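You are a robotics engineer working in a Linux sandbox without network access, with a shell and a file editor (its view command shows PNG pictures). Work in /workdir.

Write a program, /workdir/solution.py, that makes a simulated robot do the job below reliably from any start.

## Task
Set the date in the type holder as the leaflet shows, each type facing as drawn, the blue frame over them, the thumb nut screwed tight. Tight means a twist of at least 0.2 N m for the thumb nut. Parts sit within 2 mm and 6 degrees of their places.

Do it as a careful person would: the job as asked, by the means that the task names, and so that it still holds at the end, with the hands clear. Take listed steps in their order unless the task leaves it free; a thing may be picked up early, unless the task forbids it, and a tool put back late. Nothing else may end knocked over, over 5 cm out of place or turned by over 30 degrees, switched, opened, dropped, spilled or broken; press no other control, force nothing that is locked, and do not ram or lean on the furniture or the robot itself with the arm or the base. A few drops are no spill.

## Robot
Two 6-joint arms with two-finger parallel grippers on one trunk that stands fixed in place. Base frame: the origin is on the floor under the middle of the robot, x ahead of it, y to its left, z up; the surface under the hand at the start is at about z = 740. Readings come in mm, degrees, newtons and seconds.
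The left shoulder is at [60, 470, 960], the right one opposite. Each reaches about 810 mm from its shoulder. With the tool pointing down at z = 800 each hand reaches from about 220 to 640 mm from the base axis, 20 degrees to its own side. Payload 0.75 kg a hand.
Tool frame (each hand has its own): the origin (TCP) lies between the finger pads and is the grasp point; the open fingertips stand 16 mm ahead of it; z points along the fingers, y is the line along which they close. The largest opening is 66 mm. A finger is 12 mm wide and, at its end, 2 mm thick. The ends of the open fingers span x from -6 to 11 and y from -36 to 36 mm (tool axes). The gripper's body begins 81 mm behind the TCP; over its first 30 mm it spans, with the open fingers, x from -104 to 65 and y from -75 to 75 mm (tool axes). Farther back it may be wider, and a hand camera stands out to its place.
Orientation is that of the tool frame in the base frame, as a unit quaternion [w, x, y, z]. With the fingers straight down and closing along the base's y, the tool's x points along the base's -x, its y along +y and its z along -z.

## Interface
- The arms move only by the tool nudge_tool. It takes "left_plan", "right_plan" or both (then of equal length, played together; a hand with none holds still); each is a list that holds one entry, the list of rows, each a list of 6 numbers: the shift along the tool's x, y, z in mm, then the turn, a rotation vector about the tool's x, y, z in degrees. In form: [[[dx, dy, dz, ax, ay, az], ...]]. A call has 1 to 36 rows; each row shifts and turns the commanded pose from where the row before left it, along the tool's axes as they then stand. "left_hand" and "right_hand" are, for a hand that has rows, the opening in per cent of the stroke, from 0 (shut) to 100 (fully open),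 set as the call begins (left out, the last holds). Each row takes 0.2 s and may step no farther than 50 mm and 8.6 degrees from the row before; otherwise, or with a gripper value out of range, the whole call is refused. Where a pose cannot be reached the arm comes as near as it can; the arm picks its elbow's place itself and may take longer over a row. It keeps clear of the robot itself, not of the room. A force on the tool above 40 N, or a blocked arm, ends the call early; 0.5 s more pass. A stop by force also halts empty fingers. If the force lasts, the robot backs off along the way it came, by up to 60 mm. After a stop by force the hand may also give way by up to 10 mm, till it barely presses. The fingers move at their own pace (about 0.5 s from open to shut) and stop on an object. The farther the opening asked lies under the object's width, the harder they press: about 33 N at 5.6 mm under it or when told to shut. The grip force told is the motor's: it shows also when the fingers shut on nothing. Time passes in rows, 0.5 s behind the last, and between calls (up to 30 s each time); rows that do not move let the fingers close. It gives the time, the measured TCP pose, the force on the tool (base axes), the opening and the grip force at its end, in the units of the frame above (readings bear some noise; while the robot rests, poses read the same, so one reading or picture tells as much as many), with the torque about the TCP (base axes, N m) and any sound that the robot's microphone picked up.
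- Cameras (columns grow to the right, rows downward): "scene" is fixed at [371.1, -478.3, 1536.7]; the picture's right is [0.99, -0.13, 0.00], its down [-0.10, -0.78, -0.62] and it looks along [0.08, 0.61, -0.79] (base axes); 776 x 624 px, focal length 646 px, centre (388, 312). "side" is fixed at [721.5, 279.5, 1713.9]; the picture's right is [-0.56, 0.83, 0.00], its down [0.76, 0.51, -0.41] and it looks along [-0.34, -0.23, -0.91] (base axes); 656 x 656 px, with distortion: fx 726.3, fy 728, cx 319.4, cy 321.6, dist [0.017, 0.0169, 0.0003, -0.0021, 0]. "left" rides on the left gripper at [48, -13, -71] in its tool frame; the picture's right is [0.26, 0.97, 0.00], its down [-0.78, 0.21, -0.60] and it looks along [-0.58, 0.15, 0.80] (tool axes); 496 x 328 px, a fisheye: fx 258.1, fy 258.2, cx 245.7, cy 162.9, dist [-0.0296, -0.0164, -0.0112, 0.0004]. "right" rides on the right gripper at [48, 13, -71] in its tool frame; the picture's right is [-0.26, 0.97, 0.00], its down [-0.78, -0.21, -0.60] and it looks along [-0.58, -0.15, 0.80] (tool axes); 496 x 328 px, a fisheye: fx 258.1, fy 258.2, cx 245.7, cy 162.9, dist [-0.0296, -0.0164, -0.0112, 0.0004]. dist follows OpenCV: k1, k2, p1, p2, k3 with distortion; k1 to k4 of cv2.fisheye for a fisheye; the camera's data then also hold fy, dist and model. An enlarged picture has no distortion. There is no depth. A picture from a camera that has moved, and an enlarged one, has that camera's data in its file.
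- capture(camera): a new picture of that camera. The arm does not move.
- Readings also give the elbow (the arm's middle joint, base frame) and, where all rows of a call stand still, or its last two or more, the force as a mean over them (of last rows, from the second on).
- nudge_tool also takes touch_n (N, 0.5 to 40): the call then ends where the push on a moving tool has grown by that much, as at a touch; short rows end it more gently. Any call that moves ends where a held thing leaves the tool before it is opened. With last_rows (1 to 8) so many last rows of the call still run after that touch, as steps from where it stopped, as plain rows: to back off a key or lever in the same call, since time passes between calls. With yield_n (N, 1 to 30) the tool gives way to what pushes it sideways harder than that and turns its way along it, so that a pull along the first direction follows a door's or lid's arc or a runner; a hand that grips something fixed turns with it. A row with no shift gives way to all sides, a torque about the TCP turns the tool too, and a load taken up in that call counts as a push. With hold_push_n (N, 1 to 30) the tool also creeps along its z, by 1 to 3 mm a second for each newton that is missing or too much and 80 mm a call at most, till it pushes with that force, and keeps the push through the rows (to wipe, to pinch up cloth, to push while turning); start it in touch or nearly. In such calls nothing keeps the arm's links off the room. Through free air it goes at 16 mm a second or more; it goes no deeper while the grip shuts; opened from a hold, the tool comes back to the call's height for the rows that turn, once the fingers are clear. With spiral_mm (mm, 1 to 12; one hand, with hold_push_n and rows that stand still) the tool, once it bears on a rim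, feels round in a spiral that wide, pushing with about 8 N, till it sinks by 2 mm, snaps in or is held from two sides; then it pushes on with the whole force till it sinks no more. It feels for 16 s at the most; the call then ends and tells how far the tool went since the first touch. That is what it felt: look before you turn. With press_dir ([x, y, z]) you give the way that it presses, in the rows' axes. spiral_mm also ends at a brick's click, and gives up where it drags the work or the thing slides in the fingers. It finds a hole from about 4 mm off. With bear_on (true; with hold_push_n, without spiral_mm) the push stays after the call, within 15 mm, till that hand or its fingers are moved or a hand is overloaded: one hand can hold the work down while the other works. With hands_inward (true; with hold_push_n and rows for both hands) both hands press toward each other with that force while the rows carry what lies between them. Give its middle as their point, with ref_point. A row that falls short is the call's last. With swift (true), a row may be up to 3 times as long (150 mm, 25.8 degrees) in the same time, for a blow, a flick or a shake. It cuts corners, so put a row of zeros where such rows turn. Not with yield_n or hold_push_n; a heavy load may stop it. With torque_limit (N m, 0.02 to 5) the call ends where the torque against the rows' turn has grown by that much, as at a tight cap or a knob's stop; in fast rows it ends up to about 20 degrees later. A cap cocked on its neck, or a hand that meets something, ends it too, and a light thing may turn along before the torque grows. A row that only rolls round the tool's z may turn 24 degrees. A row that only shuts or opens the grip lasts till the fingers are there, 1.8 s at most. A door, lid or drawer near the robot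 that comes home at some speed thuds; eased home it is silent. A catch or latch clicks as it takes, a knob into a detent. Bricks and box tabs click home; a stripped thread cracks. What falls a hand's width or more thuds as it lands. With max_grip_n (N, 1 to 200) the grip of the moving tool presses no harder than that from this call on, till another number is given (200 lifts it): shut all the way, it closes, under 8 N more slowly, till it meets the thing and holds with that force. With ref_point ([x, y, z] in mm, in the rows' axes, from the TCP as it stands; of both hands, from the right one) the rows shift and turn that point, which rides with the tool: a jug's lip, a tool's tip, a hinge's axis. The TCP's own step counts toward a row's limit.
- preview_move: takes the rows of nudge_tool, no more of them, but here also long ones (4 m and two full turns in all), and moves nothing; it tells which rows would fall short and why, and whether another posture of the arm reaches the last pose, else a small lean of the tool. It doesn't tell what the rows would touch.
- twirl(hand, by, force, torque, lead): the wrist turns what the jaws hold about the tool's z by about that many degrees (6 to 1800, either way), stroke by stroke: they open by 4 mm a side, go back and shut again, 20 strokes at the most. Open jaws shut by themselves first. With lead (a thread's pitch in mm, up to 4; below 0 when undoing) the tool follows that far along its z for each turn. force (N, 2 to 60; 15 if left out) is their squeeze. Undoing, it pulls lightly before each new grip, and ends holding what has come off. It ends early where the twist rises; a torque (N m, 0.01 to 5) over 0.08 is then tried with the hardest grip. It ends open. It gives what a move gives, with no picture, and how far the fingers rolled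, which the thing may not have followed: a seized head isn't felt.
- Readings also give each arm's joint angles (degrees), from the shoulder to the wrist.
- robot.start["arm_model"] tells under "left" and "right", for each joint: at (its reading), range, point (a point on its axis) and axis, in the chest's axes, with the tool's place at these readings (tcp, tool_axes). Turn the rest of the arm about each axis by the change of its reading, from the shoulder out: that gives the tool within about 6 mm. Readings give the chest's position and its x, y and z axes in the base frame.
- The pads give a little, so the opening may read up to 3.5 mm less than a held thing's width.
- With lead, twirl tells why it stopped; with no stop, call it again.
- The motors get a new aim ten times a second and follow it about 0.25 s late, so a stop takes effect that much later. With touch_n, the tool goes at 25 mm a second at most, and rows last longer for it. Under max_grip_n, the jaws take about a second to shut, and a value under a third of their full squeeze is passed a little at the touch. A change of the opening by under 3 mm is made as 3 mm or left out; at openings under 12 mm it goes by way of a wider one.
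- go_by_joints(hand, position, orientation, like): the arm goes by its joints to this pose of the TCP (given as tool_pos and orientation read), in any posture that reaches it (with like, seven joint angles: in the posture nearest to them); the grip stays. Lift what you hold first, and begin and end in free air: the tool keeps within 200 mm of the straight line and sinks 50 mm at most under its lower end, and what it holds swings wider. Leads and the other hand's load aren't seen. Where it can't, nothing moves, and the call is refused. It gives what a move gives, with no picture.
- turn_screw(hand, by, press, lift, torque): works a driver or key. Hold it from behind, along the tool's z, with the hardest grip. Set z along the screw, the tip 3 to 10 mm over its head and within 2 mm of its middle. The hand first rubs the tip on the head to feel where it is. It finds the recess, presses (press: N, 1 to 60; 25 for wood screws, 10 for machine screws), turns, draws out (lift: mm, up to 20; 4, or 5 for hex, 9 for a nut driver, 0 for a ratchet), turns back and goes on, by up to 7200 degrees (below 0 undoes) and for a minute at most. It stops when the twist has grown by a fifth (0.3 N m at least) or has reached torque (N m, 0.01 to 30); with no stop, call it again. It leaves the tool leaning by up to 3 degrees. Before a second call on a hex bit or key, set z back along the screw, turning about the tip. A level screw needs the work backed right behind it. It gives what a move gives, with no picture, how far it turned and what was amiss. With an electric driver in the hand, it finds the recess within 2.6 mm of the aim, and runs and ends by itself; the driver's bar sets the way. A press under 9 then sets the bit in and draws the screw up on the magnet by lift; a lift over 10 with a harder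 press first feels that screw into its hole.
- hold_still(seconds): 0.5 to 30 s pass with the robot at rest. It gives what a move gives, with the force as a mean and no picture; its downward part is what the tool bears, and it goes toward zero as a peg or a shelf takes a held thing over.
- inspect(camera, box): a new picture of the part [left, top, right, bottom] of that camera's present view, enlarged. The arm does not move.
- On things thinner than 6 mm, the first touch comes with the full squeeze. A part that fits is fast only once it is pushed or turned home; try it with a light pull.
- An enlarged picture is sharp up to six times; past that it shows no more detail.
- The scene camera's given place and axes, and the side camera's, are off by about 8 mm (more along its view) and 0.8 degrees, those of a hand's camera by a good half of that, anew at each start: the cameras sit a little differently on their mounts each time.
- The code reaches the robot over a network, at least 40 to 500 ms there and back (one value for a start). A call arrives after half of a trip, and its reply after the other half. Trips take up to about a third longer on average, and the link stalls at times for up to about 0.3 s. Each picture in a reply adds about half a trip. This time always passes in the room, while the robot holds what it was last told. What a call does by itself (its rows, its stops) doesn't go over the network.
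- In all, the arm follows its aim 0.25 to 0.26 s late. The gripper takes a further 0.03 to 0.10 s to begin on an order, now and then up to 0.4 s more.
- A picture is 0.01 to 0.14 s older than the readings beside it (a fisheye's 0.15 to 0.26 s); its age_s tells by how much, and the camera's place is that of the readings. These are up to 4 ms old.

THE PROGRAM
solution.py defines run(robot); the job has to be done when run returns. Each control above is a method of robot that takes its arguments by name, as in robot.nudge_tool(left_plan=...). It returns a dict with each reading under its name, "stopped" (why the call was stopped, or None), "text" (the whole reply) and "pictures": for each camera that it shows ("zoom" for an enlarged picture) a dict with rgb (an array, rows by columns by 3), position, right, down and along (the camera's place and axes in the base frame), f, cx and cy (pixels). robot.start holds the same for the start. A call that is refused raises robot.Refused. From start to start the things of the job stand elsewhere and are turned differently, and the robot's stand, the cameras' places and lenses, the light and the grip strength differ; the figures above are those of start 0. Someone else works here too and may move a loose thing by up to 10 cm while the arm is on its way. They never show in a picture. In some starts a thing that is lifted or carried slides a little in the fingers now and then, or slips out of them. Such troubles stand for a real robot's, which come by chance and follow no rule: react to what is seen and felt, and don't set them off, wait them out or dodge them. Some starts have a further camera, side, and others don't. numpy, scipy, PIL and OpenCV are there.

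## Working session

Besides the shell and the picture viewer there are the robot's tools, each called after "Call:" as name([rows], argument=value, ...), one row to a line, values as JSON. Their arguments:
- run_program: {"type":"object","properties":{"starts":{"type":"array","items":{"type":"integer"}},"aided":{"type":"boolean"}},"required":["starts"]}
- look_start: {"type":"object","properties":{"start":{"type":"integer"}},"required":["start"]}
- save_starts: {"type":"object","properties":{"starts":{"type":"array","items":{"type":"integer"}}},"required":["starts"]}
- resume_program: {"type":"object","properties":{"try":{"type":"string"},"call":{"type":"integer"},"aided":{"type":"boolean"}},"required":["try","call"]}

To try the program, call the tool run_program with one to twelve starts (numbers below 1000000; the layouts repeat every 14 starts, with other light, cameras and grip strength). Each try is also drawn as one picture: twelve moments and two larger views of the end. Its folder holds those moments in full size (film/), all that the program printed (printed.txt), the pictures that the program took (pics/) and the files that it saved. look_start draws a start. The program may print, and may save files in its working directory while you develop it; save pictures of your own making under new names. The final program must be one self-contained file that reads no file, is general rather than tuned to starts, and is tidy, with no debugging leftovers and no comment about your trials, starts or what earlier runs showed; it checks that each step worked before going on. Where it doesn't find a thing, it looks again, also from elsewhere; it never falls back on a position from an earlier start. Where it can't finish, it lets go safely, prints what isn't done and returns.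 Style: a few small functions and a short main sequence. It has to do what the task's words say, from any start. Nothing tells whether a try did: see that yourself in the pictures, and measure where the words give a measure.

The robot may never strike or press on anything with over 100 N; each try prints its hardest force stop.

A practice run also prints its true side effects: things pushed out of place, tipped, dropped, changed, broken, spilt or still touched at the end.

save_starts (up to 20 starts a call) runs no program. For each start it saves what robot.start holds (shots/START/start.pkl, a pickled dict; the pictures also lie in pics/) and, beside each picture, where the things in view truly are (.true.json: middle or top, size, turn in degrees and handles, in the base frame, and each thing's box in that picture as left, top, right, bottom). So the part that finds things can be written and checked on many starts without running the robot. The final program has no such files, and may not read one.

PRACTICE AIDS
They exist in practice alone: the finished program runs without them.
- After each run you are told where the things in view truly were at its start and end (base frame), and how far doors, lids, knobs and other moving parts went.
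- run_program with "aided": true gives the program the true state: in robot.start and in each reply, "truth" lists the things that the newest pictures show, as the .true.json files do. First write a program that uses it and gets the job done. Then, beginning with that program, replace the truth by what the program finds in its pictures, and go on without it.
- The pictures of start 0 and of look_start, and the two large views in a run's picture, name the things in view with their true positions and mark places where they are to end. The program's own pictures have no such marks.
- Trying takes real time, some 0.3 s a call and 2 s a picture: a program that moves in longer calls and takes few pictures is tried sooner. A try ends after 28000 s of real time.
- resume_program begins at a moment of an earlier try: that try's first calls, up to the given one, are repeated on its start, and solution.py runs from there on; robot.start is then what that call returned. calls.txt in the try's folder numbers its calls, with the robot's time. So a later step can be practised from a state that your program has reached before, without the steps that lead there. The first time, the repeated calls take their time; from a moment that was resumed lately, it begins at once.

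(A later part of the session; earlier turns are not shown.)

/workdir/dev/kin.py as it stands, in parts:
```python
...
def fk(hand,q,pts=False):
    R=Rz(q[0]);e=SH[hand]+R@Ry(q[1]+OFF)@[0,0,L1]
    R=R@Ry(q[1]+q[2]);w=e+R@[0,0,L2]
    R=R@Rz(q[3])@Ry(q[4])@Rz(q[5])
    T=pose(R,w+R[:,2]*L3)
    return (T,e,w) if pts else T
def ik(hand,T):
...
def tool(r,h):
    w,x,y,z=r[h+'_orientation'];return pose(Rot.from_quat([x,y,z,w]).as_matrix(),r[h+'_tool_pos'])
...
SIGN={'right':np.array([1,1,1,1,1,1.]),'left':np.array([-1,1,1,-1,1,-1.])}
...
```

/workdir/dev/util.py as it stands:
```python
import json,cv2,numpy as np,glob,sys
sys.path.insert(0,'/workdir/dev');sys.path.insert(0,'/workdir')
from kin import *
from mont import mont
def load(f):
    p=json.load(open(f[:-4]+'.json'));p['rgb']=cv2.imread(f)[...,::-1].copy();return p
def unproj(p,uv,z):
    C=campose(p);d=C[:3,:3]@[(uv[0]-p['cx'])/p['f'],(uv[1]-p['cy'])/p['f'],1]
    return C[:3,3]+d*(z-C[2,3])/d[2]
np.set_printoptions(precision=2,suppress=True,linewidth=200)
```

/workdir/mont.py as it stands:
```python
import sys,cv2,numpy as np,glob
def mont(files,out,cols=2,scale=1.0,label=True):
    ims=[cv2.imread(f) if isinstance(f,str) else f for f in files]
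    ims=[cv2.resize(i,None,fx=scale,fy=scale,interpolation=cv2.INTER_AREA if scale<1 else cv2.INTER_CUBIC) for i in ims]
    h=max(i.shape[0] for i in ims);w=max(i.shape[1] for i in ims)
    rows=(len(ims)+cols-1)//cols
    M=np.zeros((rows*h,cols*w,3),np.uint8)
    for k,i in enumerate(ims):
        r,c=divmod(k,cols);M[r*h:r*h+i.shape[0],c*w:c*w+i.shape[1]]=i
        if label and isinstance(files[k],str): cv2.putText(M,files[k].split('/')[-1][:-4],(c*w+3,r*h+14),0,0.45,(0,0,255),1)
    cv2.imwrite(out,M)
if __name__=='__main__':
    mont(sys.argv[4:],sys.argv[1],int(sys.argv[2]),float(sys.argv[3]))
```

View /workdir/v/b.png

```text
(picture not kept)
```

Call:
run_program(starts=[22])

```text
start 22: the program ran to its end; ended at 163 s after 169 calls; force stops 0; side effects: none; picture: runs/009_start22/film.png
truly, at the start (base frame, mm): type holder middle [396.0, 105.0, 761.0], turned 49.0 degrees; figure one type middle [381.0, -76.0, 755.0], turned -99.0 degrees; letter kay type middle [594.0, -41.0, 755.0], turned 102.0 degrees; figure two type middle [306.0, -313.0, 755.0], turned 60.0 degrees; figure seven type middle [626.0, -163.0, 755.0], turned 73.0 degrees; figure two type middle [332.0, -100.0, 755.0], turned 51.0 degrees; blue clamp frame middle [504.0, 365.0, 758.0], turned -79.0 degrees; thumb nut middle [598.0, 171.0, 746.0], turned -5.0 degrees; frame rest middle [504.0, 365.0, 748.0], turned -79.0 degrees; figure five type middle [476.0, -176.0, 763.0], turned -90.0 degrees; type board middle [505.0, -245.0, 744.0], turned -90.0 degrees; figure three type middle [534.0, -245.0, 763.0], turned -90.0 degrees; blue dosing cup middle [515.0, 520.0, 758.0], turned -90.0 degrees; blue dosing cup middle [440.0, 565.0, 758.0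], turned -90.0 degrees; steel hopper middle [625.0, 500.0, 786.0], turned -90.0 degrees
truly, at the end (base frame, mm): type holder middle [396.0, 105.0, 761.0], turned 49.0 degrees; figure one type middle [381.0, -76.0, 755.0], turned -99.0 degrees; letter kay type middle [594.0, -41.0, 755.0], turned 102.0 degrees; figure two type middle [306.0, -313.0, 755.0], turned 60.0 degrees; figure seven type middle [626.0, -163.0, 755.0], turned 73.0 degrees; figure two type middle [332.0, -100.0, 755.0], turned 51.0 degrees; blue clamp frame middle [504.0, 365.0, 758.0], turned -79.0 degrees; thumb nut middle [598.0, 171.0, 746.0], turned -5.0 degrees; frame rest middle [504.0, 365.0, 748.0], turned -79.0 degrees; figure five type middle [476.0, -176.0, 763.0], turned -90.0 degrees; type board middle [505.0, -245.0, 744.0], turned -90.0 degrees; date type leaflet middle [782.0, 60.0, 873.0], turned -98.0 degrees; figure three type middle [534.0, -245.0, 763.0], turned -90.0 degrees; blue dosing cup middle [515.0, 520.0, 758.0], turned -90.0 degrees
```

```bash
cd /workdir/dev; python3 -c "
from util import *
import pickle
log=pickle.load(open(sorted(glob.glob('../runs/*/id.pkl'))[-1],'rb'))
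q0=log[-1][1];r0=None
for j in (4,3,5,0,1,2):
    a=[(q[j]-q0[j],ik('left',tool(r,'left'))-q0,np.array(r['left_tool_pos'])) for t,q,r in log if t==j]
    print('joint',j);print(' cmd',np.array([x[0] for x in a]));print(' got',np.array([x[1][j] for x in a]));print(' others sd',np.std([x[1] for x in a],0),' step mm',np.linalg.norm(np.diff([x[2] for x in a],axis=0),axis=1).round(1))
"
```

```text
joint 4
 cmd [ 0.08  0.16  0.24  0.32  0.4   0.48  0.56  0.64  0.72  0.8   0.72  0.64  0.56  0.48  0.4   0.32  0.24  0.16  0.08  0.   -0.08 -0.16 -0.24 -0.32 -0.24 -0.16 -0.08  0.  ]
 got [ 0.33  0.18  0.59  0.61  0.46  0.46  0.17  0.08  0.05  0.01  0.29  0.24  0.45  0.47  0.49  0.37  0.35  0.36  0.36  0.37  0.39 -0.05 -0.03 -0.   -0.05 -0.03 -0.05 -0.07]
 others sd [0.02 0.05 0.12 0.07 0.22 0.08]  step mm [0.6 0.5 0.1 0.  0.  0.4 0.7 0.2 0.2 0.3 0.9 0.6 0.1 0.1 0.1 1.2 0.1 0.  0.1 0.1 1.1 0.1 0.1 0.3 0.1 0.3 0.1]
joint 3
 cmd [ 0.08  0.16  0.24  0.32  0.4   0.48  0.56  0.64  0.72  0.8   0.72  0.64  0.56  0.48  0.4   0.32  0.24  0.16  0.08  0.   -0.08 -0.16 -0.24 -0.32 -0.24 -0.16 -0.08  0.  ]
 got [ 0.15  0.15  0.15  0.08  0.08  0.26  0.26  0.26  0.54  0.58  0.58  0.58  0.58  0.58  0.57  0.57  0.18  0.18  0.18  0.18  0.18  0.18 -0.07 -0.07 -0.35 -0.28 -0.28 -0.28]
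 others sd [0.02 0.03 0.08 0.29 0.18 0.07]  step mm [0.1 0.  0.4 0.1 0.6 0.1 0.1 1.1 0.4 0.2 0.1 0.2 0.  1.5 0.3 0.9 0.1 0.1 0.2 0.1 0.2 1.3 0.2 0.9 0.8 0.1 0. ]
joint 5
 cmd [ 0.2  0.4  0.6  0.8  1.   1.2  1.4  1.6  1.8  2.   1.8  1.6  1.4  1.2  1.   0.8  0.6  0.4  0.2  0.  -0.2 -0.4 -0.6 -0.8 -0.6 -0.4 -0.2  0. ]
 got [-0.03  0.07  0.07  0.07  0.64  0.69  0.89  0.89  1.29  1.69  1.92  1.92  1.62  1.61  1.51  1.51  0.44  0.44  0.38  0.37 -0.11 -0.05 -0.27 -0.26 -0.26 -0.26 -0.26 -0.28]
 others sd [0.02 0.05 0.07 0.1  0.19 0.75]  step mm [0.9 0.  0.  0.6 0.7 1.5 0.  0.3 1.3 0.  0.1 1.6 0.5 0.2 0.  0.7 0.1 1.7 0.1 1.5 1.6 0.7 0.2 0.  0.  0.  0.1]
joint 0
 cmd [ 0.08  0.16  0.24  0.32  0.4   0.48  0.56  0.64  0.72  0.8   0.72  0.64  0.56  0.48  0.4   0.32  0.24  0.16  0.08  0.   -0.08 -0.16 -0.24 -0.32 -0.24 -0.16 -0.08  0.  ]
 got [-0.06 -0.06 -0.06 -0.06 -0.05  0.1   0.2   0.22  0.41  0.42  0.43  0.44  0.44  0.44  0.44  0.43  0.41  0.38  0.33  0.35  0.26  0.09 -0.06 -0.08 -0.09 -0.09 -0.09 -0.13]
 others sd [0.22 0.04 0.06 0.11 0.12 0.15]  step mm [0.2 0.  0.1 0.1 1.3 0.9 0.2 1.7 0.1 0.1 0.1 0.  0.1 0.  0.1 0.2 0.8 0.1 1.5 0.6 1.  1.5 0.2 0.1 0.  0.1 0. ]
joint 1
 cmd [ 0.2  0.4  0.6  0.8  1.   1.2  1.4  1.6  1.8  2.   1.8  1.6  1.4  1.2  1.   0.8  0.6  0.4  0.2  0.  -0.2 -0.4 -0.6 -0.8 -0.6 -0.4 -0.2  0. ]
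 got [1.07 1.05 1.05 1.32 1.46 1.57 1.86 1.88 2.48 2.43 2.55 2.62 2.54 2.53 2.49 2.55 2.5  2.36 2.36 2.03 2.02 1.63 1.48 1.04 1.03 1.06 1.   1.05]
 others sd [0.03 0.61 0.06 0.09 0.2  0.12]  step mm [0.3 0.4 3.1 1.  1.8 2.  0.5 6.2 0.8 0.5 1.5 0.7 1.4 2.4 1.1 0.7 2.2 0.8 3.2 0.6 3.  1.6 3.8 0.6 0.7 0.6 1. ]
joint 2
 cmd [ 0.2  0.4  0.6  0.8  1.   1.2  1.4  1.6  1.8  2.   1.8  1.6  1.4  1.2  1.   0.8  0.6  0.4  0.2  0.  -0.2 -0.4 -0.6 -0.8 -0.6 -0.4 -0.2  0. ]
 got [0.55 0.69 0.82 0.97 1.13 1.11 1.65 2.02 2.16 2.37 2.38 2.43 2.33 1.73 1.68 1.64 1.21 1.08 0.95 0.95 0.71 0.28 0.13 0.07 0.05 0.06 0.31 0.22]
 others sd [0.03 0.04 0.78 0.13 0.25 0.09]  step mm [0.7 1.1 1.3 2.5 0.4 3.4 3.  1.2 2.2 0.4 0.8 0.3 3.7 3.  1.  1.9 1.5 1.  2.2 0.8 2.6 1.8 1.8 0.7 1.3 0.7 2.4]
```

```bash
cd /workdir/dev; python3 -c "
from util import *
import pickle
log=pickle.load(open(sorted(glob.glob('../runs/*/id.pkl'))[-1],'rb'))
q0=log[-1][1];T0=fk('left',q0)
for j in (4,5):
  for t,q,r in log:
    if t==j: print(t,'cmd',fk('left',q)[:3,3]-T0[:3,3],'read',np.array(r['left_tool_pos'])-T0[:3,3],r['left_orientation'],np.array(r['left_joint angles'])[[0,1,3,4,5,6]]*SIGN['left']-q0.round(1),np.array(r['left_mean force']).round(0))
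"
```

```text
Traceback (most recent call last):
  File "<string>", line 8, in <module>
    if t==j: print(t,'cmd',fk('left',q)[:3,3]-T0[:3,3],'read',np.array(r['left_tool_pos'])-T0[:3,3],r['left_orientation'],np.array(r['left_joint angles'])[[0,1,3,4,5,6]]*SIGN['left']-q0.round(1),np.array(r['left_mean force']).round(0))
                                                                                                                                                                                                            ~^^^^^^^^^^^^^^^^^^^
KeyError: 'left_mean force'
```

```bash
cd /workdir/dev; python3 -c "
from util import *
import pickle
log=pickle.load(open(sorted(glob.glob('../runs/*/id.pkl'))[-1],'rb'))
q0=log[-1][1];T0=fk('left',q0);np.set_printoptions(precision=1)
for j in (4,5):
  for t,q,r in log[:18]+log[56:78]:
    if t==j: print(t,fk('left',q)[:3,3]-T0[:3,3],np.array(r['left_tool_pos'])-T0[:3,3],r['left_orientation'],np.array(r['left_joint angles'])[[0,1,3,4,5,6]]*SIGN['left']-q0.round(1),np.array(r['left_contact_force']).round(0))
"
```

```text
4 [-0.2  0.2  0. ] [-4.5  5.  -9. ] [-0.007, -0.17, 0.985, 0.013] [-0.1  0.8  0.6  0.1  0.3  0.3] [-5.  7.  1.]
4 [-0.4  0.4  0. ] [-4.2  4.5 -9. ] [-0.006, -0.17, 0.985, 0.012] [-0.1  0.8  0.6  0.1  0.3  0.3] [-4.  4.  2.]
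4 [-0.6  0.6  0. ] [-4.6  4.8 -9. ] [-0.008, -0.172, 0.985, 0.014] [-0.1  0.8  0.6  0.1  0.4  0.2] [-6.  7.  1.]
4 [-0.8  0.8  0. ] [-4.5  4.7 -9. ] [-0.008, -0.172, 0.985, 0.014] [-0.1  0.8  0.5  0.1  0.4  0.1] [-2.  2.  0.]
4 [-0.9  1.   0. ] [-4.5  4.7 -9. ] [-0.008, -0.172, 0.985, 0.013] [-0.1  0.8  0.5  0.1  0.4  0.1] [-1.  2.  1.]
4 [-1.1  1.2  0. ] [-4.5  4.7 -9. ] [-0.008, -0.172, 0.985, 0.013] [-0.1  0.8  0.5  0.1  0.4  0.1] [-2.  3.  1.]
4 [-1.3  1.4  0. ] [-4.2  4.4 -9.1] [-0.006, -0.172, 0.985, 0.012] [-0.1  0.8  0.5  0.1  0.3  0.1] [0. 0. 0.]
4 [-1.5  1.6  0. ] [-4.3  4.3 -9.8] [-0.006, -0.172, 0.985, 0.012] [-0.1  0.8  0.6  0.1  0.2  0.1] [ 3. -3.  0.]
4 [-1.7  1.8  0. ] [-4.4  4.4 -9.9] [-0.006, -0.172, 0.985, 0.012] [-0.1  0.8  0.6  0.1  0.1  0.1] [ 3. -2.  0.]
4 [-1.9  2.1  0. ] [ -4.5   4.5 -10. ] [-0.006, -0.172, 0.985, 0.012] [-0.1  0.8  0.7  0.1  0.1  0.1] [ 3. -2.  0.]
4 [-1.7  1.8  0. ] [ -4.7   4.7 -10.1] [-0.008, -0.172, 0.985, 0.013] [-0.1  0.8  0.7  0.1  0.2  0.1] [ 1. -1.  0.]
4 [-1.5  1.6  0. ] [ -5.4   5.3 -10.1] [-0.009, -0.173, 0.985, 0.013] [-0.1  0.8  0.7 -0.   0.4  0.1] [-2.  1.  0.]
4 [-1.3  1.4  0. ] [ -5.8   5.7 -10.1] [-0.009, -0.173, 0.985, 0.015] [-0.1  0.8  0.7 -0.   0.5  0.1] [-6.  5.  1.]
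4 [-1.1  1.2  0. ] [ -5.7   5.6 -10.1] [-0.009, -0.173, 0.985, 0.015] [-0.1  0.8  0.7 -0.   0.5  0.1] [-4.  4.  1.]
4 [-0.9  1.   0. ] [ -5.6   5.6 -10. ] [-0.009, -0.173, 0.985, 0.015] [-0.1  0.8  0.6 -0.   0.5  0.1] [-4.  4.  0.]
4 [-0.8  0.8  0. ] [ -5.5   5.5 -10. ] [-0.009, -0.173, 0.985, 0.014] [-0.1  0.8  0.6 -0.   0.5  0.1] [-4.  5.  1.]
4 [-0.6  0.6  0. ] [-4.8  4.6 -9.7] [-0.008, -0.173, 0.985, 0.013] [-0.1  0.9  0.6 -0.   0.3  0.1] [-2.  2.  1.]
4 [-0.4  0.4  0. ] [-4.7  4.6 -9.7] [-0.008, -0.173, 0.985, 0.013] [-0.1  0.9  0.6 -0.   0.3  0.1] [-3.  3.  1.]
5 [0. 0. 0.] [ -4.7   3.4 -10.5] [-0.008, -0.174, 0.985, 0.01] [-0.1  1.   0.5 -0.2  0.1  0.1] [-4.  3.  1.]
5 [0. 0. 0.] [ -4.    3.9 -10.4] [-0.006, -0.172, 0.985, 0.011] [-0.1  1.   0.5 -0.   0.1  0.2] [-2.  1.  1.]
5 [0. 0. 0.] [ -4.    3.9 -10.4] [-0.006, -0.172, 0.985, 0.011] [-0.1  1.   0.5 -0.   0.1  0.2] [-1.  1.  1.]
5 [0. 0. 0.] [ -4.    3.9 -10.4] [-0.006, -0.172, 0.985, 0.011] [-0.1  1.   0.4 -0.   0.1  0.2] [-2.  2.  1.]
5 [0. 0. 0.] [ -4.5   3.6 -10.4] [-0.008, -0.168, 0.986, 0.011] [-0.1  1.   0.4 -0.2  0.1  0.8] [-1.  1. -1.]
5 [0. 0. 0.] [ -4.5   4.3 -10.3] [-0.008, -0.167, 0.986, 0.013] [-0.1  1.   0.4 -0.   0.3  0.8] [-4.  4. -0.]
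5 [0. 0. 0.] [ -3.6   3.1 -10.6] [-0.006, -0.165, 0.986, 0.01] [-0.1  1.   0.4 -0.  -0.1  1. ] [ 1. -1.  1.]
5 [0. 0. 0.] [ -3.6   3.1 -10.6] [-0.006, -0.165, 0.986, 0.01] [-0.1  1.   0.4 -0.  -0.1  1. ] [-0.  0.  0.]
5 [0. 0. 0.] [ -3.5   2.8 -10.6] [-0.006, -0.162, 0.987, 0.009] [-0.1  1.   0.4 -0.1 -0.2  1.5] [ 2. -3. -0.]
5 [0. 0. 0.] [ -4.3   3.8 -10.5] [-0.008, -0.159, 0.987, 0.011] [-0.1  1.   0.4 -0.1  0.1  1.8] [-1.  2. -0.]
5 [0. 0. 0.] [ -4.3   3.8 -10.5] [-0.008, -0.157, 0.987, 0.011] [-0.1  1.   0.4 -0.1  0.1  1.9] [-4.  3.  1.]
5 [0. 0. 0.] [ -4.2   3.7 -10.5] [-0.008, -0.157, 0.987, 0.011] [-0.1  1.   0.4 -0.1  0.1  1.9] [-1.  2.  0.]
5 [0. 0. 0.] [ -3.    2.6 -10.7] [-0.005, -0.159, 0.987, 0.008] [-0.1  1.   0.4 -0.1 -0.3  1.7] [ 1. -2.  0.]
5 [0. 0. 0.] [ -3.4   2.9 -10.8] [-0.007, -0.16, 0.987, 0.009] [ 0.   1.   0.4 -0.1 -0.2  1.7] [ 0. -1.  1.]
5 [0. 0. 0.] [ -3.5   3.1 -10.8] [-0.007, -0.161, 0.987, 0.009] [ 0.   1.   0.4 -0.1 -0.1  1.6] [-1.  2.  1.]
5 [0. 0. 0.] [ -3.5   3.1 -10.8] [-0.007, -0.161, 0.987, 0.009] [ 0.   1.   0.4 -0.2 -0.1  1.6] [-1.  1. -0.]
5 [0. 0. 0.] [ -3.    3.5 -10.6] [-0.005, -0.169, 0.986, 0.01] [ 0.   1.1  0.4  0.1 -0.1  0.6] [0. 0. 1.]
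5 [0. 0. 0.] [ -3.    3.5 -10.7] [-0.005, -0.169, 0.986, 0.01] [-0.1  1.1  0.4  0.1 -0.1  0.6] [1. 1. 0.]
5 [0. 0. 0.] [ -4.3   4.6 -10.7] [-0.008, -0.17, 0.985, 0.013] [-0.1  1.1  0.4 -0.   0.3  0.4] [-2.  4. -1.]
5 [0. 0. 0.] [ -4.3   4.5 -10.7] [-0.008, -0.17, 0.985, 0.013] [-0.1  1.1  0.4 -0.   0.3  0.4] [-2.  4. -0.]
5 [0. 0. 0.] [ -3.3   3.4 -10.7] [-0.005, -0.173, 0.985, 0.011] [-0.1  1.1  0.4 -0.  -0.1  0.1] [ 3. -3.  0.]
5 [0. 0. 0.] [ -4.6   4.4 -10.6] [-0.008, -0.173, 0.985, 0.014] [-0.1  1.1  0.4 -0.   0.3  0.1] [-4.  4.  0.]
```

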